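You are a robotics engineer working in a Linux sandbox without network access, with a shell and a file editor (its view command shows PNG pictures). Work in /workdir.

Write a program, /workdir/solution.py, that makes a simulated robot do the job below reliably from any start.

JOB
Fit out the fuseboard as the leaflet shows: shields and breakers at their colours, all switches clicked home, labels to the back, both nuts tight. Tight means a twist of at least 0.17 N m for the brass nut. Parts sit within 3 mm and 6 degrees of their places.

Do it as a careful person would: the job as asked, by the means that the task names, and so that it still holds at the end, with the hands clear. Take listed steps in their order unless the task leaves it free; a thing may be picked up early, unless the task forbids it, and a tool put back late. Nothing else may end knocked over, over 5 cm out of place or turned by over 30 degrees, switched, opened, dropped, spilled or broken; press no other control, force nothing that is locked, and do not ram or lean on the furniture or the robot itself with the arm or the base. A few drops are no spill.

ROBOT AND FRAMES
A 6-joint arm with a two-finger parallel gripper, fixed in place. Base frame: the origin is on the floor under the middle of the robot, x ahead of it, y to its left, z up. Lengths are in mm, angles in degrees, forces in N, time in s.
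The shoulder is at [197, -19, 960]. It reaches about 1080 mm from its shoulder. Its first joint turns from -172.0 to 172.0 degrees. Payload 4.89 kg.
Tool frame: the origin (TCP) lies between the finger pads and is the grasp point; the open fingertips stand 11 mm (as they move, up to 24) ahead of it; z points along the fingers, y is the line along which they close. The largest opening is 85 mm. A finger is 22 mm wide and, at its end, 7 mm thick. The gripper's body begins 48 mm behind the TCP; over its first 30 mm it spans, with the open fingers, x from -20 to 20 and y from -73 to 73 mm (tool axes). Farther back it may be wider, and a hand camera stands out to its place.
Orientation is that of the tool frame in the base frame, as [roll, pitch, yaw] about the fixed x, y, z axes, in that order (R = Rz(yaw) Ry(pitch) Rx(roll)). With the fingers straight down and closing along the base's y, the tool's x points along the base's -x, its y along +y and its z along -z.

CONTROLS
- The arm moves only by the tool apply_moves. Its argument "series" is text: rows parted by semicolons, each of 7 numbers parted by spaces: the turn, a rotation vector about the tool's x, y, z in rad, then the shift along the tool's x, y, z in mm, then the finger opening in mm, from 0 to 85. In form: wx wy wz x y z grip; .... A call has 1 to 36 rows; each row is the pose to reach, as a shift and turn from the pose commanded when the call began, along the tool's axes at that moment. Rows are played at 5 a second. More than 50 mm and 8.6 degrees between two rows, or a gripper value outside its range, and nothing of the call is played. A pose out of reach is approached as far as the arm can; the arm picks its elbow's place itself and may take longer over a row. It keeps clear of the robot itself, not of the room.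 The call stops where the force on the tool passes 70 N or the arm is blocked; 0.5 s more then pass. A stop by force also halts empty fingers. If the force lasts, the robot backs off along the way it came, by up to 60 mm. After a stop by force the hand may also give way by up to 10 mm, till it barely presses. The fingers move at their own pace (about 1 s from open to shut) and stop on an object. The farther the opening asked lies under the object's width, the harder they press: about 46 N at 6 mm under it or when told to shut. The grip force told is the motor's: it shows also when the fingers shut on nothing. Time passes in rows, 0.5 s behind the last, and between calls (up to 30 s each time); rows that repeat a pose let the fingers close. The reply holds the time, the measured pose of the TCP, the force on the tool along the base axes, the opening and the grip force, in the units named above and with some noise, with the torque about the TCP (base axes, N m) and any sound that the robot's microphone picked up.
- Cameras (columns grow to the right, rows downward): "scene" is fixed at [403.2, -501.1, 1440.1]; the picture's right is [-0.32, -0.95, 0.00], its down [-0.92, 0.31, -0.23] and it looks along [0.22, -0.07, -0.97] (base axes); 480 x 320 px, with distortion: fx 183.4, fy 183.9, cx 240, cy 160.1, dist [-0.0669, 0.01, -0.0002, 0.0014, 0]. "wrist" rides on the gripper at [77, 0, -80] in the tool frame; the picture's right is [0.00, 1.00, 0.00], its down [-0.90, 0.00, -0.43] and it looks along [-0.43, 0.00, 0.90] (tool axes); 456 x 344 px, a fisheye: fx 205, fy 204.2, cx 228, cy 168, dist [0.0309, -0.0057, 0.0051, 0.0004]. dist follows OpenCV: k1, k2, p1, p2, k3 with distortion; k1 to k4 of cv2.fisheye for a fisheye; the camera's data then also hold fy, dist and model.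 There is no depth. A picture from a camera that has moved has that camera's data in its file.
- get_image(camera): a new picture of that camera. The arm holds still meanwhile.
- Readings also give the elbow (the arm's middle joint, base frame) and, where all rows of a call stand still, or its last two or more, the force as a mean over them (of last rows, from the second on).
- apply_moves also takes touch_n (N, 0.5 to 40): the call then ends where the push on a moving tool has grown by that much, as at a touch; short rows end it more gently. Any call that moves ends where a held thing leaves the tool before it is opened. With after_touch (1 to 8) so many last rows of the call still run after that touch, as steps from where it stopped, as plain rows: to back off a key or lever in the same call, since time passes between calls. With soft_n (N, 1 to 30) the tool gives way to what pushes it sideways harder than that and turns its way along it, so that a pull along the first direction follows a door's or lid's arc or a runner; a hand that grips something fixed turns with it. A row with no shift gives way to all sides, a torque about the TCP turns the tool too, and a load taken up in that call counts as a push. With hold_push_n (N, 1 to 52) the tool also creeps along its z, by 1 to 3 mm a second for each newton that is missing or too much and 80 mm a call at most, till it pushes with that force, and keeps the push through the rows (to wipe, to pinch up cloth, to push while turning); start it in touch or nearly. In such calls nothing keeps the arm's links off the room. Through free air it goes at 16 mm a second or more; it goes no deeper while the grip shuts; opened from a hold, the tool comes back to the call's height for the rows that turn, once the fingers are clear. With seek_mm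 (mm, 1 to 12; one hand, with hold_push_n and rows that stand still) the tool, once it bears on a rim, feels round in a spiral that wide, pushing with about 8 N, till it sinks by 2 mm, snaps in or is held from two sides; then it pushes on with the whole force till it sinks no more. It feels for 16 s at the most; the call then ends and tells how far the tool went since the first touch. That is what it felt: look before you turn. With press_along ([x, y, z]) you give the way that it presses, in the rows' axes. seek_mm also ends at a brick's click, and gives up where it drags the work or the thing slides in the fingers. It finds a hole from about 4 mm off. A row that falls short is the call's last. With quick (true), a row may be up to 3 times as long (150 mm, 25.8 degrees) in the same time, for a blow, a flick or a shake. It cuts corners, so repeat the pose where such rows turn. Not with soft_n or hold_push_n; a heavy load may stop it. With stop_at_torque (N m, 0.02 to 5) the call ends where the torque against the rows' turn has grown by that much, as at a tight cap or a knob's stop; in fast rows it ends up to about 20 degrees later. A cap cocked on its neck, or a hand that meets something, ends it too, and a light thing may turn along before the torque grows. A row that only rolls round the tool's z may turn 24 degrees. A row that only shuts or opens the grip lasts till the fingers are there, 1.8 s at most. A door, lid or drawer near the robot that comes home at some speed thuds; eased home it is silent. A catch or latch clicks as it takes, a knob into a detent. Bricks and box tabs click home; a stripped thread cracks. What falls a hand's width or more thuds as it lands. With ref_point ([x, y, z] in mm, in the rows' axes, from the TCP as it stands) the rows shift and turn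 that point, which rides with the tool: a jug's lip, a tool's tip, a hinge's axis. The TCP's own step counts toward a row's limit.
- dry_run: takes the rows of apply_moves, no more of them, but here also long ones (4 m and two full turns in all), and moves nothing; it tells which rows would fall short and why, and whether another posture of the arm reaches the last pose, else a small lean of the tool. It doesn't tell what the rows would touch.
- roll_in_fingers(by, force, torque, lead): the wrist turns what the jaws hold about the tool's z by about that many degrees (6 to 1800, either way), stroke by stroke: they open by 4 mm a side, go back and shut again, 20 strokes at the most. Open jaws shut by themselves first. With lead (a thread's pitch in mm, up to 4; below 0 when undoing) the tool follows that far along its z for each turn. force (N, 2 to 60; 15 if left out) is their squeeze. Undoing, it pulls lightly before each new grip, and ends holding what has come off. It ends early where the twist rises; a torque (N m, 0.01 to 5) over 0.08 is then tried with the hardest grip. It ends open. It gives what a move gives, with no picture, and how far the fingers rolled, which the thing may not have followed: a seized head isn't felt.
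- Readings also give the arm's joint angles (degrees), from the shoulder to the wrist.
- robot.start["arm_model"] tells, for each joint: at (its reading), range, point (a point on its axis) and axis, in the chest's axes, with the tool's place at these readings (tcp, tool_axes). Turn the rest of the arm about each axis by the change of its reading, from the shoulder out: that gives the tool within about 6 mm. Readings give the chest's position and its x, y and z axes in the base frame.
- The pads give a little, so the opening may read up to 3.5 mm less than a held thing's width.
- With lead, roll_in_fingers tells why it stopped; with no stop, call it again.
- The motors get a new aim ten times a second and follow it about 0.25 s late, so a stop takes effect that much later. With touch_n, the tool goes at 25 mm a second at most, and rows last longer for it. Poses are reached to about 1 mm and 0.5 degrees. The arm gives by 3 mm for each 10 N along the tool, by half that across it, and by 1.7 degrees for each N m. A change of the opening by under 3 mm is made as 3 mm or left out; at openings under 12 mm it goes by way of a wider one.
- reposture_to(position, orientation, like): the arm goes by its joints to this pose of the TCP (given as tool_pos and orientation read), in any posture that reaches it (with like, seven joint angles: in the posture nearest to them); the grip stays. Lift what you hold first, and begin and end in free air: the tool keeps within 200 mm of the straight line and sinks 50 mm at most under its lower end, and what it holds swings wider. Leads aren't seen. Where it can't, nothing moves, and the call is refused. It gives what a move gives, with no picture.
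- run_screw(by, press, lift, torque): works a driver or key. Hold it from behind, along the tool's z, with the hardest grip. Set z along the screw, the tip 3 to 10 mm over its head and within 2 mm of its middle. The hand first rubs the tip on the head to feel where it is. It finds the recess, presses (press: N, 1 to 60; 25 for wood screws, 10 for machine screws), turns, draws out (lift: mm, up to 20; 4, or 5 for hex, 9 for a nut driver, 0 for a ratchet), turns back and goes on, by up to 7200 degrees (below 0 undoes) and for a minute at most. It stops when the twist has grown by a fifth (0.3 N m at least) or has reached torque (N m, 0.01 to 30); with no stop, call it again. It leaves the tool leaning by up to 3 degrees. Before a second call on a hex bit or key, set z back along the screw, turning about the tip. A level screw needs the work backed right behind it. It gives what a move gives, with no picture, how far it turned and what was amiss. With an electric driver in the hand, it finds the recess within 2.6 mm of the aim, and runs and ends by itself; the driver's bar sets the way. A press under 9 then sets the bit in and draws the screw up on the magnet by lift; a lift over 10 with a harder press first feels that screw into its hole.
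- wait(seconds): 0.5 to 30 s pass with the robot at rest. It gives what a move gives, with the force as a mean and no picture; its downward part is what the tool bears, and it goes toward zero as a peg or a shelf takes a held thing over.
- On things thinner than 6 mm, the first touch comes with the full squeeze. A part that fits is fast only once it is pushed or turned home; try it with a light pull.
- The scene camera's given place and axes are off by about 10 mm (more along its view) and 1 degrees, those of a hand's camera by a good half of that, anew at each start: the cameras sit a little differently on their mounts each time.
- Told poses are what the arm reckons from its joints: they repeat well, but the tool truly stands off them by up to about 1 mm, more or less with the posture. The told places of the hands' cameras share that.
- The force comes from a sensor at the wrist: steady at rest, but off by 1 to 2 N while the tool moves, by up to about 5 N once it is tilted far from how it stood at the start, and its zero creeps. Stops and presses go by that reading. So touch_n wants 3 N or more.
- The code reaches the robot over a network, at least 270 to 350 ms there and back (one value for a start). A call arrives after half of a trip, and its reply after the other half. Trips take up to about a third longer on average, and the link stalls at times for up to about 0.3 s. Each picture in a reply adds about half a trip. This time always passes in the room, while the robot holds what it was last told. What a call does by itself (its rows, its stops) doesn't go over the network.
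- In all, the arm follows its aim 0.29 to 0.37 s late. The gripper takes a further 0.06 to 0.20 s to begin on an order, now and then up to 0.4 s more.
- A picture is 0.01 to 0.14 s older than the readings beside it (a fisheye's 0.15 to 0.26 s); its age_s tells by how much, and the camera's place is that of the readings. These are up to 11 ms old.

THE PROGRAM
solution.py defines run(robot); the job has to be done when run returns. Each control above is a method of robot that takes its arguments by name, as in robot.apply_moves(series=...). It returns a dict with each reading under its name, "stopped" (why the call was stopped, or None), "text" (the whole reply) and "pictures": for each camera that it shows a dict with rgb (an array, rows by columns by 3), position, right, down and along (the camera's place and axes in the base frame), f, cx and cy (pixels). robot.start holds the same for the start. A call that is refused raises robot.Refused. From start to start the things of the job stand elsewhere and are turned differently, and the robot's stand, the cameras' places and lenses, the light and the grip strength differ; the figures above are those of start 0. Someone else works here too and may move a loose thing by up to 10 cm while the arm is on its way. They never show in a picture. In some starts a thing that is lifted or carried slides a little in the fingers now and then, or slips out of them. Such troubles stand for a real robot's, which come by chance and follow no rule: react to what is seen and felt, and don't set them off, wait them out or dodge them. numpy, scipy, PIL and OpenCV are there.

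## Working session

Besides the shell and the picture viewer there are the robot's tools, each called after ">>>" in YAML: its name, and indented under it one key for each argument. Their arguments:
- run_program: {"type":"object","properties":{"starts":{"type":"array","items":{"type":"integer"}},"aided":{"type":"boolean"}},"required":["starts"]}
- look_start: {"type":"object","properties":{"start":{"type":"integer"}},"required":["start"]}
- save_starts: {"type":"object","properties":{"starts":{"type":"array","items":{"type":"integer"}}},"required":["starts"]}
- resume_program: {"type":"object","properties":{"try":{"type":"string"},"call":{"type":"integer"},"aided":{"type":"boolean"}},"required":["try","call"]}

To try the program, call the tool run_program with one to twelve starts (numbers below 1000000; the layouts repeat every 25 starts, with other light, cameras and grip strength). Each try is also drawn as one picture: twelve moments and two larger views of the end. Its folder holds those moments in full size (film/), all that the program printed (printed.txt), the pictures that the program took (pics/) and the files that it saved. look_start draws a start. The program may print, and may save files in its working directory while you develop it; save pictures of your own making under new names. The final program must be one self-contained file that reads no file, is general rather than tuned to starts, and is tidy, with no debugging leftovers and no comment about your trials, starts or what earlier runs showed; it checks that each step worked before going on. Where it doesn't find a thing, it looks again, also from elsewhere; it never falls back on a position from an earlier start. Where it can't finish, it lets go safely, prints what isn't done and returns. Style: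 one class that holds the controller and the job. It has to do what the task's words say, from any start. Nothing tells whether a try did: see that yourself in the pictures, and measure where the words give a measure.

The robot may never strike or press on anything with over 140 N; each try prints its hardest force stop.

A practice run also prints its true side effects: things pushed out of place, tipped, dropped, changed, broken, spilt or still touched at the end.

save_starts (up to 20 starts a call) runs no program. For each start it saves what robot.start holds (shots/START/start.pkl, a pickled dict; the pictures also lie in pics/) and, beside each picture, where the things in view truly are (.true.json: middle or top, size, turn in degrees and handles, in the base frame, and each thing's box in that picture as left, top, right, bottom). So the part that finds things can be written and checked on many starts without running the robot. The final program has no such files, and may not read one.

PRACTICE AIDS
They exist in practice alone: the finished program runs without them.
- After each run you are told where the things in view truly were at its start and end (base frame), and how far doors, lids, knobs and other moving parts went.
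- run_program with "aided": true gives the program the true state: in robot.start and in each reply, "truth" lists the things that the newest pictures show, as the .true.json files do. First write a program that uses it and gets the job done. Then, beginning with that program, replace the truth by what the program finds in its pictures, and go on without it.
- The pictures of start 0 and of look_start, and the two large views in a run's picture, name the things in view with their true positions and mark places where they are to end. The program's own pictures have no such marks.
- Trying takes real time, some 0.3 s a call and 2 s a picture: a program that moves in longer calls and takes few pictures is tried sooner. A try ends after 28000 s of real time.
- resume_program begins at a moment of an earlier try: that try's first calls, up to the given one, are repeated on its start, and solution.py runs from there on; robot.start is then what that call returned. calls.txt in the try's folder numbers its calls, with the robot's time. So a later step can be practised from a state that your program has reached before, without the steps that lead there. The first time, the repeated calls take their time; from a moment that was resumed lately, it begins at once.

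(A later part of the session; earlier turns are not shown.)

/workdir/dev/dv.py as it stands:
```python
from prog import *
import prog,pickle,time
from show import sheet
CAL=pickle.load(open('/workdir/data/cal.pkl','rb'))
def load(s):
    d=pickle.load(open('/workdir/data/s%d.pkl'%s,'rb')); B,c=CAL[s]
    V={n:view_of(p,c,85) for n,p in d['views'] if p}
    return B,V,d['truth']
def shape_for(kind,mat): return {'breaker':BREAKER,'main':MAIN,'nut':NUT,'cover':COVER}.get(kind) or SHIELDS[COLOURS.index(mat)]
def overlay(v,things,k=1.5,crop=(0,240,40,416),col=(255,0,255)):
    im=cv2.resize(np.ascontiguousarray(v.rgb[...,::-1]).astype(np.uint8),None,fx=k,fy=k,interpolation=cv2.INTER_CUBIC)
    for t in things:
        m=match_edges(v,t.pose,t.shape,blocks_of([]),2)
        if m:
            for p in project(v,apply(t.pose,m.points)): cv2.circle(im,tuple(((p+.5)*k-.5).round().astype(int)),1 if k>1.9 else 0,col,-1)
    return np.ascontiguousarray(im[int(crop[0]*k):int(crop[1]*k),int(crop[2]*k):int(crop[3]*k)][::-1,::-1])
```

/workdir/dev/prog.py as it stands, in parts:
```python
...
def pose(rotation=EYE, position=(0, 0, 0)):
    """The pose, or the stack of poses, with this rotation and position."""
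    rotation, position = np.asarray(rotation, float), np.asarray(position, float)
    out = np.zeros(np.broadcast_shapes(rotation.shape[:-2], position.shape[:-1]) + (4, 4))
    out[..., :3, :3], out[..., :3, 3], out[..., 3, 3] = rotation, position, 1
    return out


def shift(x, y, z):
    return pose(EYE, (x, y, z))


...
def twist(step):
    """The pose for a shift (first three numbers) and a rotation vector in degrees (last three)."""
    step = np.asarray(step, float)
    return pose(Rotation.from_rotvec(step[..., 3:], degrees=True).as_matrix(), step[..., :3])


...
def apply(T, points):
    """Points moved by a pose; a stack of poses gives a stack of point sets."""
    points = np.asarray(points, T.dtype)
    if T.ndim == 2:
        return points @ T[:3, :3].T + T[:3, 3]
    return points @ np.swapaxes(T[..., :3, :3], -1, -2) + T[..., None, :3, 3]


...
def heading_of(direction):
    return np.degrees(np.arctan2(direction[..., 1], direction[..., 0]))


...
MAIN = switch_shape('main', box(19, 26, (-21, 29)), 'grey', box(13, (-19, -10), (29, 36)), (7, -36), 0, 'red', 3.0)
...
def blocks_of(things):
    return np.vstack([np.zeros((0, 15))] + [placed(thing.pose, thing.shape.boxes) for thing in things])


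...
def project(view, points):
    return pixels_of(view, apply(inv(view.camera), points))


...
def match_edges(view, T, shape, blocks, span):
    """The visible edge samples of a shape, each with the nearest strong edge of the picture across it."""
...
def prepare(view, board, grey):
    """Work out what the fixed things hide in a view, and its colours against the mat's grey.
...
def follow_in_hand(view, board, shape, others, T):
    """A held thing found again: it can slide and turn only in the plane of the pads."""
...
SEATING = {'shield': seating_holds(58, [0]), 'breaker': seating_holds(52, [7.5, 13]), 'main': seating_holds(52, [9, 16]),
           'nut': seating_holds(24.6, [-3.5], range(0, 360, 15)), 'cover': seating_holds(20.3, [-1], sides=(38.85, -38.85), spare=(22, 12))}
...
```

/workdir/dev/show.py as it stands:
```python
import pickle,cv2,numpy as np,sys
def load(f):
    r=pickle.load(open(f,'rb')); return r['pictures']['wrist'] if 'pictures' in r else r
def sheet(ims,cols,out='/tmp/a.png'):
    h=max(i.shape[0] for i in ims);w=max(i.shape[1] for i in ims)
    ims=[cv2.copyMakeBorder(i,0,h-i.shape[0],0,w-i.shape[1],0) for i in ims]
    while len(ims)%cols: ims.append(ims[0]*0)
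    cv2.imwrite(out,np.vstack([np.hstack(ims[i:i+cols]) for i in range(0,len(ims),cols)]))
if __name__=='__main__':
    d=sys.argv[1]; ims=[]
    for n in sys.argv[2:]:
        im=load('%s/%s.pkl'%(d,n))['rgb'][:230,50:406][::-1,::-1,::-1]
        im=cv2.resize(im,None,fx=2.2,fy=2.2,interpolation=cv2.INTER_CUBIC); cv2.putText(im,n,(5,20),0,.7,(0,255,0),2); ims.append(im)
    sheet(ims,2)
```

```bash
cd /workdir/runs/014_start0; cut -c1-170 log.txt | grep -v "follow .* q0.[6-9].* moved [01]\.\|follow .* q1" | head -150
```

```text
  29 board [ 418.9 -619.7  751.2    0.     0.  -135. ] [-6.6 -0.8 -7.  -0.  -0.1  0.5]
  85     search cover want 1: q0.95(-0.2 -160.8 5.0|-1 -0 -0)
  85     search breaker want 6: q0.91(286.4 -23.5 36.1|1 -0 -1) q0.89(286.0 -143.4 36.5|0 0 -1) q0.89(226.0 -24.0 36.7|-0 -0 1) q0.89(346.8 -23.5 36.1|0 -1 0) q0.86(238.3
  85     search main want 1: q0.78(-308.8 89.2 19.0|-125 -6 -127)
  85     search green_sh want 1: q0.96(-368.9 -87.5 6.7|1 1 -150)
  85     search red_sh want 1: q1.01(-224.9 -73.9 6.7|-1 -1 180)
  85     search yellow_sh want 1: q0.95(-261.9 -216.3 7.0|-0 0 -114)
  85     search blue_sh want 1: q0.98(-373.2 -174.2 6.6|2 2 -46)
  85     search orange_sh want 1: q0.99(-285.2 -73.8 6.8|-1 1 -180)
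  85     search white_sh want 1: q0.96(-224.0 -150.1 6.8|1 1 -79)
  85     search nut want 2: q0.96(-222.9 17.2 9.4|-4 1 -10) q0.73(-249.4 127.8 2.2|69 69 -73)
  85 == advance green shield call 51
 104   pick green_sh (-368.8 -87.3 7.1|1 -0 -150) w58/74 lean 1/0 -> (-98.0 0.0 42.0|0 0 180)
 119     gap 58.0
 125     follow_in_hand green_sh v29 q0.88 a3476 (-97.3 0.5 69.4|-0 0 -180) moved 1.4/0.1 tool-d [-0.3  0.3  1.3 -0.1 -0.   0. ]
 125     refit [ 0.18 -0.07  0.01]
 131     height -1.0 F2.9
 131     height -1.0 F2.9
 134 == advance green shield call 67
 139    DONE green shield [ 0.2 -0.2  2.3] 
 139 == advance red shield call 71
 146   pick red_sh (-224.9 -73.7 6.9|3 0 -180) w58/74 lean 2/0 -> (-68.0 -0.0 42.0|-0 0 180)
 158     gap 58.0
 164     follow_in_hand red_sh v35 q0.91 a3563 (-63.9 -0.6 65.7|2 -0 -180) moved 6.1/1.5 tool-d [-3.  -0.1  5.  -0.  -1.5  0.1]
 164     refit [-0.05  0.   -0.  ]
 167     follow_in_hand red_sh v36 q0.88 a3572 (-67.6 -0.1 71.1|-1 -0 -180) moved 0.3/0.5 tool-d [ 0.  -0.  -0.3  0.   0.5  0. ]
 167     refit [0.11 0.   0.02]
 172     call (-70.5 0.2 66.7) F [ 0.1 -0.4  0.7] g 58.0 stopped in row 11: the force on the tool changed by as much as was ask
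 172     height 0.4 F0.7
 172     height 0.4 F0.7
 175 == advance red shield call 89
 181     follow red_sh v[37, 38] q0.92 a3938 (-69.4 0.6 43.4|19 -1 178) moved 2.1/12.3
 181   pick red_sh (-69.4 0.6 43.4|19 -1 178) w58/67 lean 3/15 -> (-222.0 -39.0 7.0|0 0 -150)
 193     gap 58.0
 199     follow_in_hand red_sh v40 q0.97 a3210 (-221.3 -38.4 31.0|1 0 -150) moved 0.6/1.3 tool-d [-0.1  0.  -0.1 -0.  -1.3  0. ]
 203     call (-226.6 -41.5 26.6) F [-0.7  0.4  0.3] g 58.0 stopped in row 8: the force on the tool changed by as much as was aske
 203     height -0.0 F0.3
 206 == advance red shield call 105
 212   pick red_sh (-222.4 -39.0 6.6|4 3 -150) w58/67 lean 4/0 -> (-68.0 0.0 42.0|-0 -0 180)
 224     gap 58.0
 230     follow_in_hand red_sh v44 q0.90 a3581 (-65.4 0.0 67.2|-2 0 -180) moved 4.7/1.3 tool-d [-3.6  0.1  3.5  0.1  1.3 -0.1]
 230     refit [ 0.06  0.07 -0.03]
 233     follow_in_hand red_sh v45 q0.91 a3570 (-67.9 0.8 70.2|0 0 -180) moved 0.4/0.2 tool-d [-0.2  0.2  0.3  0.  -0.2 -0.1]
 233     refit [-0.33  0.01  0.02]
 238     call (-71.5 -0.3 66.6) F [-0.6 -0.3  1.1] g 58.0 stopped in row 11: the force on the tool changed by as much as was ask
 238     height 1.4 F1.1
 238     height 1.4 F1.1
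 241 == advance red shield call 123
 247     follow red_sh v[46, 47] q0.92 a3936 (-69.9 0.1 43.6|-17 2 -179) moved 2.5/11.2
 247   pick red_sh (-69.9 0.1 43.6|-17 2 -179) w58/74 lean 11/0 -> (234.0 57.0 7.0|0 0 120)
 263     gap 58.0
 269     follow_in_hand red_sh v49 q0.98 a3466 (233.4 57.9 30.9|0 0 120) moved 1.1/0.2 tool-d [-1.   0.3  0.5 -0.2  0.   0.1]
 274     call (234.8 56.2 27.9) F [-0.  -0.3  0.8] g 58.0 stopped in row 8: the force on the tool changed by as much as was aske
 274     height 0.1 F0.8
 277 == advance red shield call 139
 285   pick red_sh (234.5 56.1 7.1|-0 0 120) w58/74 lean 0/0 -> (-68.0 0.0 42.0|0 0 180)
 299     gap 58.0
 305     follow_in_hand red_sh v53 q0.72 a3456 (-69.4 -0.6 69.6|0 0 -180) moved 2.0/0.6 tool-d [-1.3  0.3  1.6  0.1  0.6 -0.1]
 305     refit [-0.02 -0.16 -0.03]
 310     height -1.2 F2.2
 310     height -1.2 F2.2
 314 == advance red shield call 155
 320    DONE red shield [0.5 0.1 2.2] 
 320 == advance yellow shield call 159
 328   pick yellow_sh (-261.8 -216.2 7.6|0 -0 -114) w58/74 lean 0/0 -> (-38.0 0.0 42.0|0 0 180)
 341     gap 58.0
 347     follow_in_hand yellow_sh v59 q0.97 a3459 (-37.0 0.2 68.9|1 0 -180) moved 2.4/0.6 tool-d [-0.9  0.3  2.1 -0.1 -0.6 -0. ]
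 347     refit [ 0.35  0.08 -0.  ]
 352     call (-37.9 -0.1 64.7) F [ 0.5 -0.4 -0.3] g 58.0 stopped in row 11: the force on the tool changed by as much as was ask
 352     height 1.2 F-0.3
 352     height 1.2 F-0.3
 356 == advance yellow shield call 175
 361    DONE yellow shield [ 0.6 -0.2  1.6] 
 361 == advance blue shield call 179
 370   pick blue_sh (-373.0 -174.5 6.5|0 0 -46) w58/74 lean 0/0 -> (-8.0 0.0 42.0|0 0 0)
 382     gap 58.0
 389     follow_in_hand blue_sh v65 q0.96 a3609 (-4.5 -0.6 67.4|-0 -2 -0) moved 4.9/2.1 tool-d [-2.6 -0.1  3.6  0.  -2.1 -0. ]
 389     refit [-0.17  0.3   0.06]
 392     follow_in_hand blue_sh v66 q0.94 a3636 (-8.0 0.3 72.6|0 1 0) moved 1.1/0.9 tool-d [ 0.4  0.  -0.9  0.   0.9 -0. ]
 392     refit [ 0.24 -0.16 -0.03]
 397     call (-10.0 0.1 65.8) F [-0.1 -0.4  1.3] g 58.0 stopped in row 11: the force on the tool changed by as much as was ask
 397     height 1.5 F1.3
 397     height 1.5 F1.3
 401 == advance blue shield call 197
 406     follow blue_sh v[67, 68] q0.95 a3926 (-10.2 0.4 44.0|1 13 -1) moved 3.0/13.1
 406   pick blue_sh (-10.2 0.4 44.0|1 13 -1) w58/74 lean 2/15 -> (-330.0 -171.0 7.0|0 0 30)
 418     gap 58.0
 425     follow_in_hand blue_sh v70 q0.99 a3222 (-327.5 -170.8 30.1|-0 1 30) moved 2.3/0.4 tool-d [-1.9 -0.   1.4  0.1  0.3 -0.1]
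 430     height -0.7 F3.2
 433 == advance blue shield call 213
 439   pick blue_sh (-331.9 -172.7 6.8|2 -1 31) w58/74 lean 2/0 -> (-8.0 0.0 42.0|0 0 0)
 451     gap 58.4
 458     follow_in_hand blue_sh v74 q0.92 a3519 (-7.2 0.3 70.6|-0 1 -0) moved 1.7/0.6 tool-d [-0.8  0.1  1.6 -0.   0.6 -0. ]
 458     refit [-0.15 -0.22 -0.  ]
 463     height -0.7 F1.7
 463     height -0.7 F1.7
 466 == advance blue shield call 229
 472    DONE blue shield [ 0.8 -0.5  3.1] 
 472 == advance orange shield call 233
 480   pick orange_sh (-285.1 -73.8 7.3|-3 0 180) w58/74 lean 2/0 -> (22.0 0.0 42.0|-0 0 180)
 492     gap 58.0
 498     follow_in_hand orange_sh v80 q0.70 a3618 (24.3 -0.5 67.9|1 -0 180) moved 3.8/0.5 tool-d [-2.3  0.   3.1 -0.   0.5  0. ]
 498     refit [-0.34  0.17  0.01]
 503     call (19.3 -0.5 67.5) F [0.8 0.2 1.4] g 58.0 stopped in row 10: the force on the tool changed by as much as was ask
 503     height 2.9 F1.4
 513     call (21.5 1.1 63.1) F [-0.4 -0.9  7.7] g 58.0 stopped in row 3: it sank and bears again, or is held from two sides;  the tool went since the first touch: [-0.1,
 513     height -1.4 F7.8
 517 == advance orange shield call 250
 523    DONE orange shield [ 0.4 -0.6  0.6] 
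 523 == advance white shield call 254
 530   pick white_sh (-224.2 -150.3 7.1|0 -1 -80) w58/74 lean 1/0 -> (52.0 0.0 42.0|-0 0 180)
 536     follow white_sh v[85] q0.91 a1926 (-223.4 -151.4 9.3|11 10 -80) moved 2.7/14.2
 544     gap 58.0
 551     follow_in_hand white_sh v86 q0.78 a3616 (55.5 -0.1 66.6|6 0 -180) moved 5.1/3.7 tool-d [-2.1 -0.1  3.8 -0.1 -3.7  0.1]
 551     refit [ 0.27 -0.02 -0.01]
 554     follow_in_hand white_sh v87 q0.84 a3628 (51.3 -0.1 71.2|4 0 180) moved 0.9/2.2 tool-d [-0.3 -0.  -0.9 -0.   2.2  0. ]
 554     refit [-0.11 -0.04  0.02]
 559     call (50.1 0.2 66.0) F [ 0.2 -0.4  1.1] g 58.0 stopped in row 10: the force on the tool changed by as much as was ask
 559     height 1.5 F1.1
 559     height 1.5 F1.1
 563 == advance white shield call 272
 569     follow white_sh v[88, 89] q0.92 a3959 (50.8 0.6 44.3|-16 0 -179) moved 2.7/10.4
 569   pick white_sh (50.8 0.6 44.3|-16 0 -179) w58/74 lean 10/0 -> (52.0 0.0 42.0|0 -0 180)
 580     gap 58.0
 585     follow_in_hand white_sh v91 q0.87 a3618 (54.6 0.1 67.4|-0 -0 180) moved 4.2/0.3 tool-d [-2.2 -0.1  3.5 -0.  -0.3  0. ]
 585     refit [ 0.07  0.05 -0.05]
 588     follow_in_hand white_sh v92 q0.86 a3631 (51.8 -0.6 71.5|-0 0 180) moved 0.3/0.4 tool-d [ 0.4 -0.1 -0.2 -0.  -0.4  0. ]
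 588     refit [ 0.23 -0.17 -0.  ]
 593     call (49.7 -0.2 66.1) F [ 0.1 -0.1  0.9] g 58.0 stopped in row 11: the force on the tool changed by as much as was ask
 593     height 1.3 F0.9
 593     height 1.3 F0.9
 596 == advance white shield call 290
 602     follow white_sh v[93, 94] q0.93 a3899 (50.3 0.8 44.1|13 1 179) moved 2.8/8.2
 602   pick white_sh (50.3 0.8 44.1|13 1 179) w58/74 lean 8/0 -> (52.0 -0.0 42.0|0 -0 180)
 613     gap 58.0
 617     follow_in_hand white_sh v96 q0.84 a3581 (54.9 -0.3 66.9|2 -0 180) moved 4.8/1.1 tool-d [-3.2 -0.1  3.9 -0.   1.1 -0. ]
 617     refit [-0.34  0.15  0.02]
 620     follow_in_hand white_sh v97 q0.86 a3577 (52.0 0.0 71.2|1 -0 180) moved 0.1/0.6 tool-d [-0.2 -0.1 -0.1  0.   0.6 -0. ]
 620     refit [0.24 0.03 0.04]
 625     call (48.2 0.1 66.0) F [-0.1  0.4  1.5] g 58.0 stopped in row 11: the force on the tool changed by as much as was ask
 625     height 0.8 F1.5
 625     height 0.8 F1.5
 628 == advance white shield call 308
 634     follow white_sh v[98, 99] q0.91 a3869 (50.1 0.0 43.6|-13 0 -179) moved 2.5/8.6
 634   pick white_sh (50.1 0.0 43.6|-13 0 -179) w58/74 lean 9/0 -> (52.0 0.0 42.0|-0 -0 180)
 646     gap 58.0
 650     follow_in_hand white_sh v101 q0.77 a3437 (52.0 0.3 70.8|3 0 180) moved 0.3/1.8 tool-d [-0.9 -0.   0.1  0.   1.8 -0. ]
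 650     refit [ 0.01 -0.06 -0.04]
 655     call (51.8 0.2 62.7) F [ 0.6 -0.4 -0.2] g 58.0 stopped in row 11: the force on the tool changed by as much as was ask
 655     height 1.2 F-0.2
```

View /workdir/runs/014_start0/film.png

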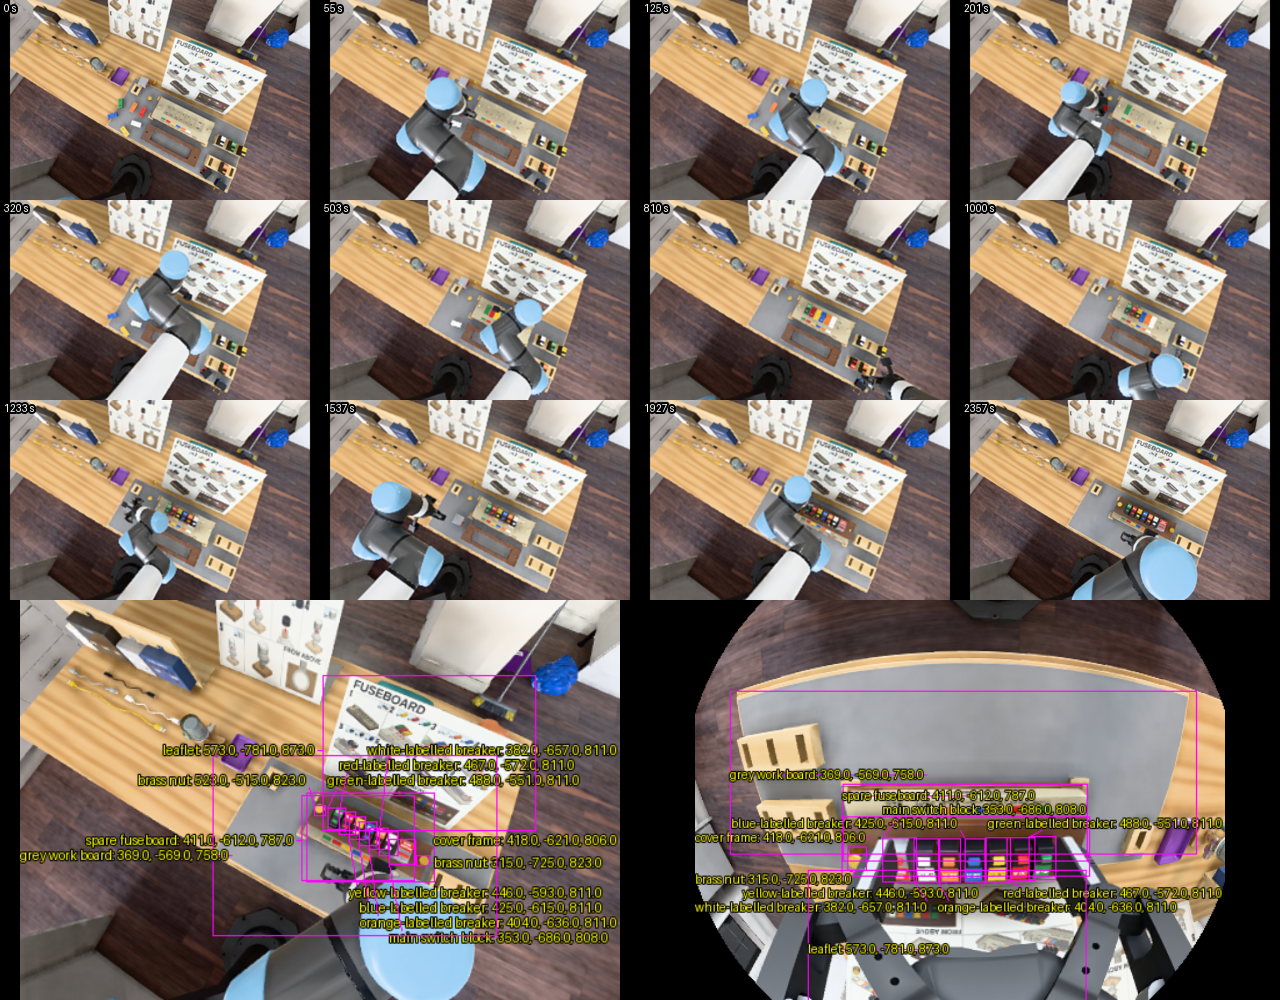

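```bash
cd /workdir/runs/014_start0; cut -c1-150 log.txt | awk '$1>660' | grep -v "follow .* q0.[6-9].* moved [01]\.\|follow .* q1\|refit\|gap 5[28]\|stopped in row .*: the force" | sed 's/follow_in_hand/IH/; s/  */ /g' | uniq | awk '/advance/{if($4$5==l)next; l=$4$5} {print}' | head -190
```

```text
 664 DONE white shield [0.6 0.3 3. ] 
 664 == audit
 676 == advance green breaker call 334
 683 pick breaker (286.3 -23.9 35.8|1 -1 1) w52/68 lean 1/0 -> (-98.0 0.0 59.3|0 -0 -0)
 704 IH breaker v110 q0.67 a5330 (-96.8 0.2 105.1|-0 2 -0) moved 1.6/2.0 tool-d [-2.1 0.4 1.1 0.2 2. 0.1]
 709 height 21.4 F0.8
 714 call (-99.3 0.2 88.5) F [ 0.2 -0.6 3.9] g 52.4 stopped in row 3: it sank and bears again, or is held from two sides; the tool went since th
 714 height -0.0 F3.9
 718 call (-98.8 0.5 87.0) F [ 0.8 -8.8 23.4] g 52.0 heard: snap
 722 fast True
 728 DONE green breaker [1.2 0.1 1.6] [1. 0. 0. 0. 0. 0.]
 728 == advance red breaker call 358
 736 pick breaker (238.0 -208.9 11.8|-19 -88 -21) w43/59 lean 1/0 -> (-246.0 -195.0 12.0|-0 -90 -0)
 750 gap 44.0
 758 IH breaker v116 q0.99 a4992 (-246.5 -194.7 36.0|1 -90 -1) moved 0.6/1.3 tool-d [-0.1 0.3 0.3 0.1 -1.3 -0.2]
 762 height 0.3 F0.3
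 772 pick breaker (-246.1 -196.6 12.0|0 -91 -0) w52/68 lean 46/45 -> (226.5 -144.0 35.8|0 -0 180)
 796 IH breaker v120 q0.84 a4886 (227.3 -143.0 83.1|-1 0 -180) moved 0.8/0.5 tool-d [-0.9 0.1 0.5 -0.1 0.5 0. ]
 803 height 0.9 F0.6
 814 follow breaker v[121, 122] q0.92 a6333 (227.1 -143.4 34.8|1 3 -180) moved 2.0/1.8
 814 pick breaker (227.1 -143.4 34.8|1 3 -180) w52/68 lean 2/0 -> (-68.0 0.0 59.3|0 0 -0)
 818 follow breaker v[123] q0.88 a3107 (228.8 -143.0 32.0|-0 0 -179) moved 3.2/2.0
 837 IH breaker v124 q0.73 a5365 (-68.5 -0.2 105.9|1 -2 -0) moved 0.6/2.1 tool-d [-1.4 0.3 0.4 0.3 2.1 -0. ]
 844 height -0.2 F0.8
 847 call (-68.1 0.3 86.4) F [-4.7 -1.3 15.7] g 52.0 heard: snap
 852 fast True
 858 DONE red breaker [ 0.4 -0. 1.4] [0. 1. 0. 0. 0. 0.]
 858 == advance yellow breaker call 412
 866 pick breaker (346.1 -23.6 35.8|1 1 -1) w52/68 lean 1/0 -> (-38.0 0.0 59.3|0 -0 0)
 873 follow breaker v[129] q0.85 a3075 (347.2 -23.1 33.5|1 1 1) moved 2.7/1.6
 889 IH breaker v130 q0.56 a5220 (-37.5 0.4 105.7|-0 -0 0) moved 1.2/0.4 tool-d [-0.3 0.4 1.1 0.3 -0.3 0.1]
 896 height 0.3 F1.0
 902 call (-37.4 -0.1 87.3) F [-0.5 -6.3 30.7] g 52.0 heard: snap
 907 fast True
 913 DONE yellow breaker [ 1.3 -0. 2.9] [0. 0. 1. 0. 0. 0.]
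 913 == advance blue breaker call 436
 913 !! TROUBLE no clear way for the arm
 916 !! TROUBLE no clear way for the arm
 918 !! TROUBLE no clear way for the arm
 920 !! TROUBLE no clear way for the arm
 922 !! TROUBLE no clear way for the arm
 924 !! TROUBLE no clear way for the arm
 926 !! TROUBLE no clear way for the arm
 928 !! TROUBLE no clear way for the arm
 940 pick breaker (321.6 -235.4 11.6|-78 -64 -77) w52/68 lean 1/0 -> (-246.0 -195.0 12.0|-47 -81 -47)
 948 follow breaker v[135] q0.88 a2995 (321.4 -235.1 9.5|-74 -62 -79) moved 2.2/3.8
 965 IH breaker v136 q0.95 a4940 (-246.4 -196.2 34.5|-47 -81 -47) moved 0.9/0.5 tool-d [-0.1 0.1 0.7 -0.1 -0.5 0. ]
 969 height -1.3 F2.5
 978 pick breaker (-245.9 -196.5 11.0|-47 -83 -46) w52/68 lean 62/30 -> (226.5 -144.0 35.8|0 -0 180)
 983 follow breaker v[139] q0.90 a3147 (-245.1 -197.7 9.2|-47 -80 -46) moved 2.3/2.5
1000 IH breaker v140 q0.79 a5403 (227.1 -144.5 82.7|0 0 -180) moved 1.4/0.4 tool-d [ 0.1 0. 1.4 0.1 -0.4 -0. ]
1008 height 0.5 F0.4
1018 pick breaker (225.9 -144.1 35.4|2 2 -179) w52/68 lean 2/0 -> (-8.0 0.0 59.3|0 0 -0)
1021 follow breaker v[143] q0.96 a3108 (227.2 -143.9 33.1|1 1 -180) moved 2.7/1.1
1040 IH breaker v144 q0.66 a5545 (-8.6 0.5 106.8|1 -1 -0) moved 0.7/1.4 tool-d [-1.2 0.1 0.4 0.5 1.3 -0. ]
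1044 height 21.8 F0.5
1050 call (-7.0 1.0 88.2) F [-0.5 -0.8 4.9] g 52.4 stopped in row 3: it sank and bears again, or is held from two sides; the tool went since the
1050 height 0.3 F4.9
1056 call (-7.6 0.9 86.9) F [-4.8 -9.4 31.3] g 52.0 heard: snap
1061 fast True
1066 DONE blue breaker [0.7 0.1 1.9] [0. 0. 0. 1. 0. 0.]
1066 == advance orange breaker call 501
1075 pick breaker (285.9 -143.1 36.3|1 1 -1) w52/68 lean 1/0 -> (22.0 0.0 59.3|-0 0 -0)
1081 follow breaker v[149] q0.84 a3017 (287.2 -143.6 31.8|-1 3 -1) moved 4.8/2.4
1097 IH breaker v150 q0.73 a5298 (23.5 0.8 104.6|-0 2 -0) moved 2.9/1.3 tool-d [-1.9 0.3 2.6 0.2 1.3 -0. ]
1105 height 0.3 F0.6
1111 call (21.0 0.3 88.2) F [ 0.4 -5. 28.1] g 52.0 heard: snap
1116 fast True
1122 DONE orange breaker [ 0.9 -0.3 1. ] [0. 0. 0. 0. 1. 0.]
1122 == advance white breaker call 525
1129 follow breaker v[153, 154] q0.88 a6255 (226.2 -23.4 34.6|1 -1 0) moved 2.4/1.5
1129 pick breaker (226.2 -23.4 34.6|1 -1 0) w52/68 lean 1/0 -> (52.0 0.0 59.3|-0 0 -0)
1148 IH breaker v156 q0.60 a5267 (53.0 0.4 108.1|-0 -0 -0) moved 1.5/0.4 tool-d [-0.7 0.4 -1.2 0.4 -0.2 -0. ]
1152 height 23.1 F0.6
1159 call (53.4 0.7 88.1) F [-0.3 -0.5 5.3] g 52.0 stopped in row 3: it sank and bears again, or is held from two sides; the tool went since the
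1159 height 1.8 F5.3
1167 call (52.9 0.8 86.5) F [-5.3 -8.4 36.7] g 52.0 heard: snap
1172 fast True
1178 DONE white breaker [1.3 0.7 1.1] [0. 0. 0. 0. 0. 1.]
1178 == advance main switch call 551
1187 follow nut v[159, 160] q0.73 a891 (-249.7 125.0 1.3|-63 -73 -75) moved 2.5/176.2
1187 pick main (-309.3 88.5 18.3|-126 -3 -124) w57/73 lean 1/0 -> (-306.0 -87.0 19.0|127 -0 127)
1207 IH main v162 q0.76 a7094 (-306.2 -86.5 42.5|126 2 127) moved 0.5/2.0 tool-d [-0.4 0.4 0.2 0.2 1.9 -0. ]
1212 height -0.4 F0.5
1221 pick main (-306.5 -87.7 17.8|-128 0 -126) w52/68 lean 46/45 -> (-307.4 19.5 39.0|0 -0 180)
1243 IH main v166 q0.41 a6240 (-308.0 19.5 78.5|-2 0 180) moved 1.2/1.7 tool-d [ 0.7 0.2 -1. 0. -1.7 -0. ]
1248 height 14.8 F0.6
1266 call (-319.2 18.8 60.6) F [-0.3 -0.5 6.1] g 52.0 the tool went since the first touch: [-0.8, -0.2, -0.2]
1266 height 14.8 F6.1
1270 IH main v167 q0.45 a5773 (-309.3 19.9 75.7|-5 -0 179) moved 1.6/4.0 tool-d [ 1.1 0. -1.3 -0.1 -4. 0.1]
1274 height 16.2 F0.3
1292 call (-320.7 17.9 61.4) F [ 0.3 -0.2 6. ] g 52.0 the tool went since the first touch: [0.7, 2.7, -0.1]
1292 height 15.9 F6.0
1296 IH main v168 q0.40 a6233 (-306.5 20.3 73.4|7 -0 179) moved 1.6/3.5 tool-d [-1.3 0. 1.3 -0.1 3.5 0. ]
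1300 height 14.8 F0.5
1318 call (-319.2 19.6 60.7) F [-0.5 -0.5 5.8] g 52.0 the tool went since the first touch: [-0.5, -0.6, 0.1]
1318 height 15.0 F5.8
1320 !! TROUBLE a main does not go down
1341 follow main v[169, 170] q0.66 a13870 (-305.9 -87.7 32.8|-0 -1 178) moved 3.5/0.6
1341 pick main (-305.9 -87.7 32.8|-0 -1 178) w52/68 lean 1/0 -> (93.0 -0.0 56.0|0 -0 -0)
1368 IH main v172 q0.61 a9665 (103.9 0.4 88.0|-0 -4 0) moved 13.4/4.3 tool-d [-8.9 0.6 7.6 -0.1 -4.3 0.1]
1371 IH main v173 q0.60 a9673 (93.5 0.0 95.7|0 0 0) moved 0.4/0.4 tool-d [ 0.2 0.1 -0.2 -0.1 0.4 0.1]
1374 height 39.1 F0.1
1379 IH main v174 q0.58 a9615 (92.6 -0.2 95.1|0 1 0) moved 0.2/1.2 tool-d [-0.9 0.1 -0.2 -0. 1.2 -0. ]
1382 height 39.4 F0.7
1387 IH main v175 q0.58 a9595 (92.5 0.1 95.6|0 1 0) moved 0.5/1.2 tool-d [-0.3 0. -0.5 -0.1 1.2 0. ]
1390 height 39.5 F0.3
1392 !! TROUBLE a main does not go down
1414 follow main v[176, 177] q0.62 a15687 (-257.1 -125.1 32.0|-5 -3 -1) moved 13.3/6.1
1414 pick main (-257.1 -125.1 32.0|-5 -3 -1) w52/68 lean 6/0 -> (93.0 0.0 56.0|-0 0 -0)
1418 follow main v[178] q0.58 a6446 (-257.2 -124.9 31.2|-1 1 -2) moved 0.8/6.0
1426 gap 53.2
1433 IH main v179 q0.66 a9927 (99.4 -0.3 91.8|0 -1 0) moved 7.6/1.2 tool-d [-6.4 -0.2 3.1 -0.1 -1.2 -0. ]
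1436 IH main v180 q0.64 a9733 (92.6 -0.1 95.3|0 0 -0) moved 0.8/0.4 tool-d [ 0.4 0. -0.4 -0.2 0.4 0.1]
1442 height 9.3 F0.5
1460 call (91.9 -2.8 96.3) F [ 0. -0.8 6. ] g 52.0 the tool went since the first touch: [-5.9, -0.8, -1.5]
1460 height 7.8 F6.0
1464 IH main v181 q0.62 a9823 (95.8 -1.7 89.8|-1 -3 -0) moved 2.6/2.6 tool-d [-0.7 0.7 1.5 -0. -2.6 0.1]
1470 height 6.1 F0.2
1488 call (92.2 -2.1 96.0) F [0.4 0.5 6.1] g 52.0 the tool went since the first touch: [-5.0, -2.5, 0.0]
1488 height 6.1 F6.0
1492 IH main v182 q0.59 a9827 (90.5 -1.3 97.6|-0 3 0) moved 2.2/2.1 tool-d [ 0.6 0.1 -1.6 -0.1 2.1 0. ]
1496 height 34.6 F-1.6
1498 !! TROUBLE a main does not go down
1520 follow main v[183, 184] q0.05 a6812 (-235.2 -123.4 16.1|-179 -2 -11) moved 13.5/179.6
1520 !! TROUBLE a main is not where it was
1523 == hunt True
1540 search main want 1: q0.76(-223.5 -122.9 18.8|0 90 1)
1548 pick main (-223.4 -123.1 18.3|1 90 1) w52/68 lean 45/45 -> (-307.4 19.5 39.0|0 0 0)
1570 IH main v193 q0.39 a5597 (-309.1 20.4 79.9|0 -8 -0) moved 3.2/8.2 tool-d [ 2.1 0.2 -2.4 -0.1 -8.2 -0. ]
1573 IH main v194 q0.39 a5737 (-306.0 19.2 77.6|-0 2 -0) moved 0.8/1.4 tool-d [-0.6 -0. 0.6 0. 1.4 -0. ]
1577 height 16.4 F0.2
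1595 call (-318.4 19.4 61.8) F [-0.1 -0.2 5.8] g 52.0 the tool went since the first touch: [0.1, 0.4, -0.3]
1595 height 16.2 F5.8
1599 IH main v195 q0.34 a5326 (-316.4 19.2 78.3|-0 3 1) moved 9.3/2.9 tool-d [ 4.1 0.2 -8.3 -0. 2.9 0. ]
1599 !! TROUBLE a main sits badly in the fingers
1620 follow main v[196, 197] q0.60 a13866 (-309.2 -89.4 33.3|-5 -0 -1) moved 5.5/5.0
1620 pick main (-309.2 -89.4 33.3|-5 -0 -1) w52/68 lean 5/0 -> (93.0 0.0 56.0|0 0 0)
1625 follow main v[198] q0.62 a6300 (-308.8 -92.2 32.4|-10 -1 -5) moved 3.0/7.1
1633 gap 53.2
1641 IH main v199 q0.62 a9869 (100.2 0.4 89.8|-0 -3 0) moved 9.0/3.1 tool-d [-5.9 0.1 4.8 0.1 -3.1 -0. ]
1644 IH main v200 q0.62 a9877 (92.2 0.5 94.8|0 1 -0) moved 0.9/0.8 tool-d [ 0.4 0.1 -0.5 -0. 0.8 0. ]
1649 height 9.0 F0.0
1668 call (95.2 -0.1 84.7) F [ 0.4 -0.3 5.5] g 52.0 stopped in row 3: it sank and bears again, or is held from two sides; the tool went since th
1668 height -5.6 F5.5
1674 call (94.5 0.2 83.4) F [-5.6 -5.9 28.3] g 52.0 heard: snap
1679 fast True
1685 follow main v[201, 202] q0.68 a14229 (93.0 1.4 54.1|-1 0 -1) moved 2.4/1.5
1685 DONE main switch [ 1.4 -1.9 1.5] 
1685 == audit
1696 == advance cover frame call 739
1705 pick cover (-0.5 -161.1 4.3|1 -0 -0) w20/42 lean 1/0 -> (0.0 0.0 87.8|-0 -0 0)
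1718 gap 21.2
1724 IH cover v209 q0.98 a15844 (3.8 0.7 124.8|0 -0 -0) moved 3.9/0.1 tool-d [-3.8 0.4 -0.9 0. -0.1 -0. ]
1730 height 2.4 F-2.1
1741 follow cover v[210, 211] q0.38 a19644 (-1.9 2.8 71.7|5 -0 -1) moved 16.8/5.5
1741 !! TROUBLE a cover is not where it was
1744 == hunt True
1762 follow nut v[214, 215] q0.49 a631 (-223.5 15.7 10.0|-4 -5 -9) moved 0.4/5.6
1762 search cover want 1: q0.89(-3.5 1.3 85.0|-1 -3 -0)
1788 call (134.1 1.4 85.3) F [-0.5 -0.4 2.4] g 0.0 stopped in row 3: it sank and bears again, or is held from two sides; the tool went since the
1797 follow cover v[219, 220] q0.68 a16392 (1.2 1.5 59.2|1 -2 0) moved 26.1/2.2
1810 call (134.3 3.1 85.1) F [-0.7 -0.5 3.9] g 0.0 stopped in row 3: it sank and bears again, or is held from two sides; the tool went since the
1819 follow cover v[221, 222] q0.83 a16353 (1.2 1.2 57.0|2 1 -1) moved 2.2/2.9
1819 DONE cover frame [1.7 1.7 2. ] 
1819 == advance left nut call 790
1826 pick nut (-223.6 16.7 9.7|-3 -0 -9) w25/41 lean 3/0 -> (-148.0 -0.0 71.8|0 -0 -30)
1833 follow nut v[225] q0.90 a707 (-222.5 15.5 10.8|-4 -6 0) moved 2.0/11.4
1841 gap 24.4
1846 IH nut v226 q0.68 a1200 (-149.6 0.5 105.3|-2 -2 -30) moved 2.1/3.0 tool-d [-2.1 0.5 1.8 -0.1 3. 0. ]
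1852 height 6.1 F-0.6
1857 call (-147.2 -1.2 97.1) F [-1.2 -1.4 5. ] g 24.4 stopped in row 3: it sank and bears again, or is held from two sides; the tool went since 
1927 call (-147.3 -1.0 95.5) F [-1. -0.5 -0.1] g 36.0 fingers rolled: 1100.0
1995 call (-147.1 -1.3 93.6) F [-0.6 -0.4 -0.3] g 36.0 fingers rolled: 900.0
2021 call (-147.3 -1.1 93.2) F [-0.6 -0.4 -0.4] g 36.8 the twist at the wrist rose to the torque asked for fingers rolled: 126.0
2030 follow nut v[227, 228] q0.59 a1316 (-147.5 -0.9 70.3|-7 -3 -25) moved 1.8/8.5
2030 DONE left nut [ 1. -1.5 7.1] 
2030 == advance right nut call 814
2044 pick nut (-249.5 124.6 0.7|-65 -73 -76) w25/41 lean 8/0 -> (-258.0 -87.0 12.3|-69 -69 -69)
2051 follow nut v[231] q0.76 a659 (-250.3 127.2 2.5|78 48 -48) moved 3.2/176.7
2059 gap 24.8
2065 IH nut v232 q0.78 a1374 (-257.6 -87.1 35.6|-71 -70 -68) moved 0.7/1.6 tool-d [-0.4 0.1 0.7 -0. 1.6 0. ]
2070 height -0.5 F0.3
2079 pick nut (-259.4 -87.2 12.1|-75 -58 -59) w25/41 lean 44/45 -> (-258.0 -87.0 10.5|-0 -0 -150)
2092 gap 24.8
2100 IH nut v236 q0.65 a963 (-247.3 -85.5 29.3|1 -0 -150) moved 11.5/1.2 tool-d [-3.5 -0.3 10.7 0.1 -1.1 -0. ]
2103 IH nut v237 q0.66 a949 (-256.1 -86.6 34.0|1 0 -150) moved 1.6/0.7 tool-d [-0.7 0.1 1.2 -0. -0.7 -0. ]
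2108 height -1.7 F-0.3
2119 follow nut v[238, 239] q0.95 a1376 (-270.6 -90.3 9.1|-1 5 -153) moved 13.1/5.0
2119 pick nut (-270.6 -90.3 9.1|-1 5 -153) w25/41 lean 4/0 -> (148.0 -0.0 71.8|0 0 150)
```

```bash
cd /workdir/dev; cat >> dv.py <<'E'
def lv(run,n,prep=True):
    d=Record(**pickle.load(open('/workdir/runs/%s/v%03d.pkl'%(run,n),'rb'))); d.rgb=d.rgb.astype(np.float32); d.n=n
    d.parts=[Record(shape=shape_for(k,m),pose=T) for k,m,T in d.things]
    if prep and d.board is not None: prepare(d,d.board,d.grey)
    return d
def held(v): return min(v.parts,key=lambda p:norm(p.pose[:3,3]-v.tool[:3,3]))
def zoom(v,things,centre,r=60,k=4,cols=((255,0,255),(0,255,255),(0,0,255)),txt=None):
    c=project(v,centre).round().astype(int)
    im=cv2.getRectSubPix(np.ascontiguousarray(v.rgb[...,::-1]).astype(np.uint8),(2*r+1,2*r+1),(float(c[0]),float(c[1])))
    im=cv2.resize(im,None,fx=k,fy=k,interpolation=cv2.INTER_CUBIC)
    for t,col in zip(things,list(cols)*9):
        m=match_edges(v,t.pose,t.shape,blocks_of([]),2)
        if m:
            for p in project(v,apply(t.pose,m.points)): cv2.circle(im,tuple(((p-c+r+.5)*k-.5).round().astype(int)),1,col,-1)
    im=np.ascontiguousarray(im[::-1,::-1]); cv2.putText(im,txt or str(v.n),(5,20),0,.6,(0,255,0),2); return im
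E
python - <<'E'
from dv import *
ims=[]
for n in (29,35,44,65,86,96):
    v=lv('014_start0',n); p=held(v); o=[q for q in v.parts if q is not p]
    f=follow_in_hand(v,v.board,p.shape,o,p.pose)
    ims.append(zoom(v,[p,f],p.pose[:3,3],62,5))
sheet(ims,3)
E
```

```text
(no output)
```

View /tmp/a.png

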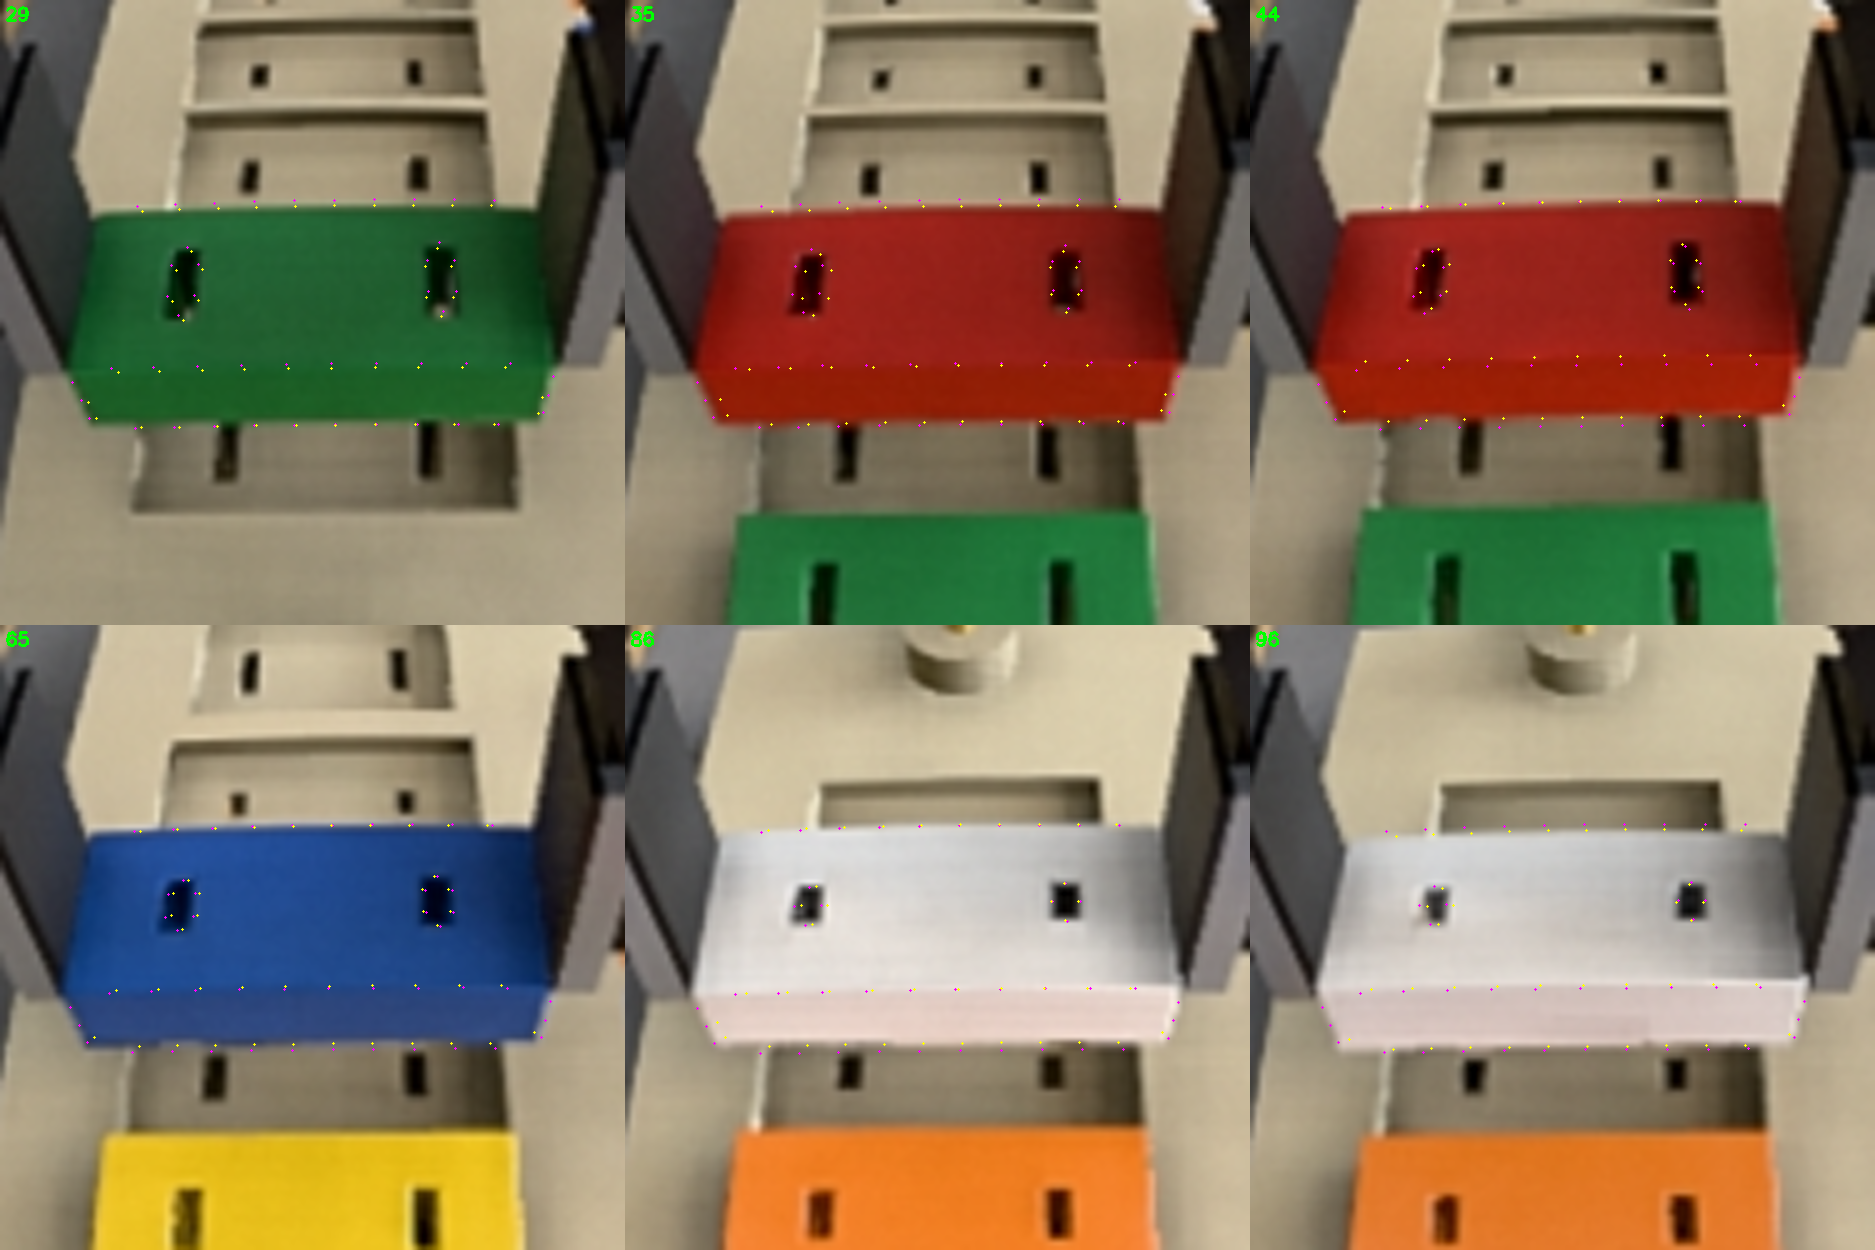

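```bash
cd /workdir/dev; python - <<'E'
from dv import *
ims=[]
for n in (164,166,169,170,171,172,201,202,179):
    v=lv('014_start0',n); p=[q for q in v.parts if q.shape is MAIN][0]
    if n in (169,170,171): p.pose=v.board@twist([-305.9,-87.7,36,0,0,178])
    if n in (201,202): p.pose=v.board@shift(93,0,57)
    if n in (172,179): p.pose=v.tool@inv(SEATING['main'].pose[0 if abs(heading_of((inv(v.board)@v.tool)[:3,0]))<90 else 4])
    ims.append(zoom(v,[p],p.pose[:3,3],72,4))
sheet(ims,3)
E
```

```text
(no output)
```

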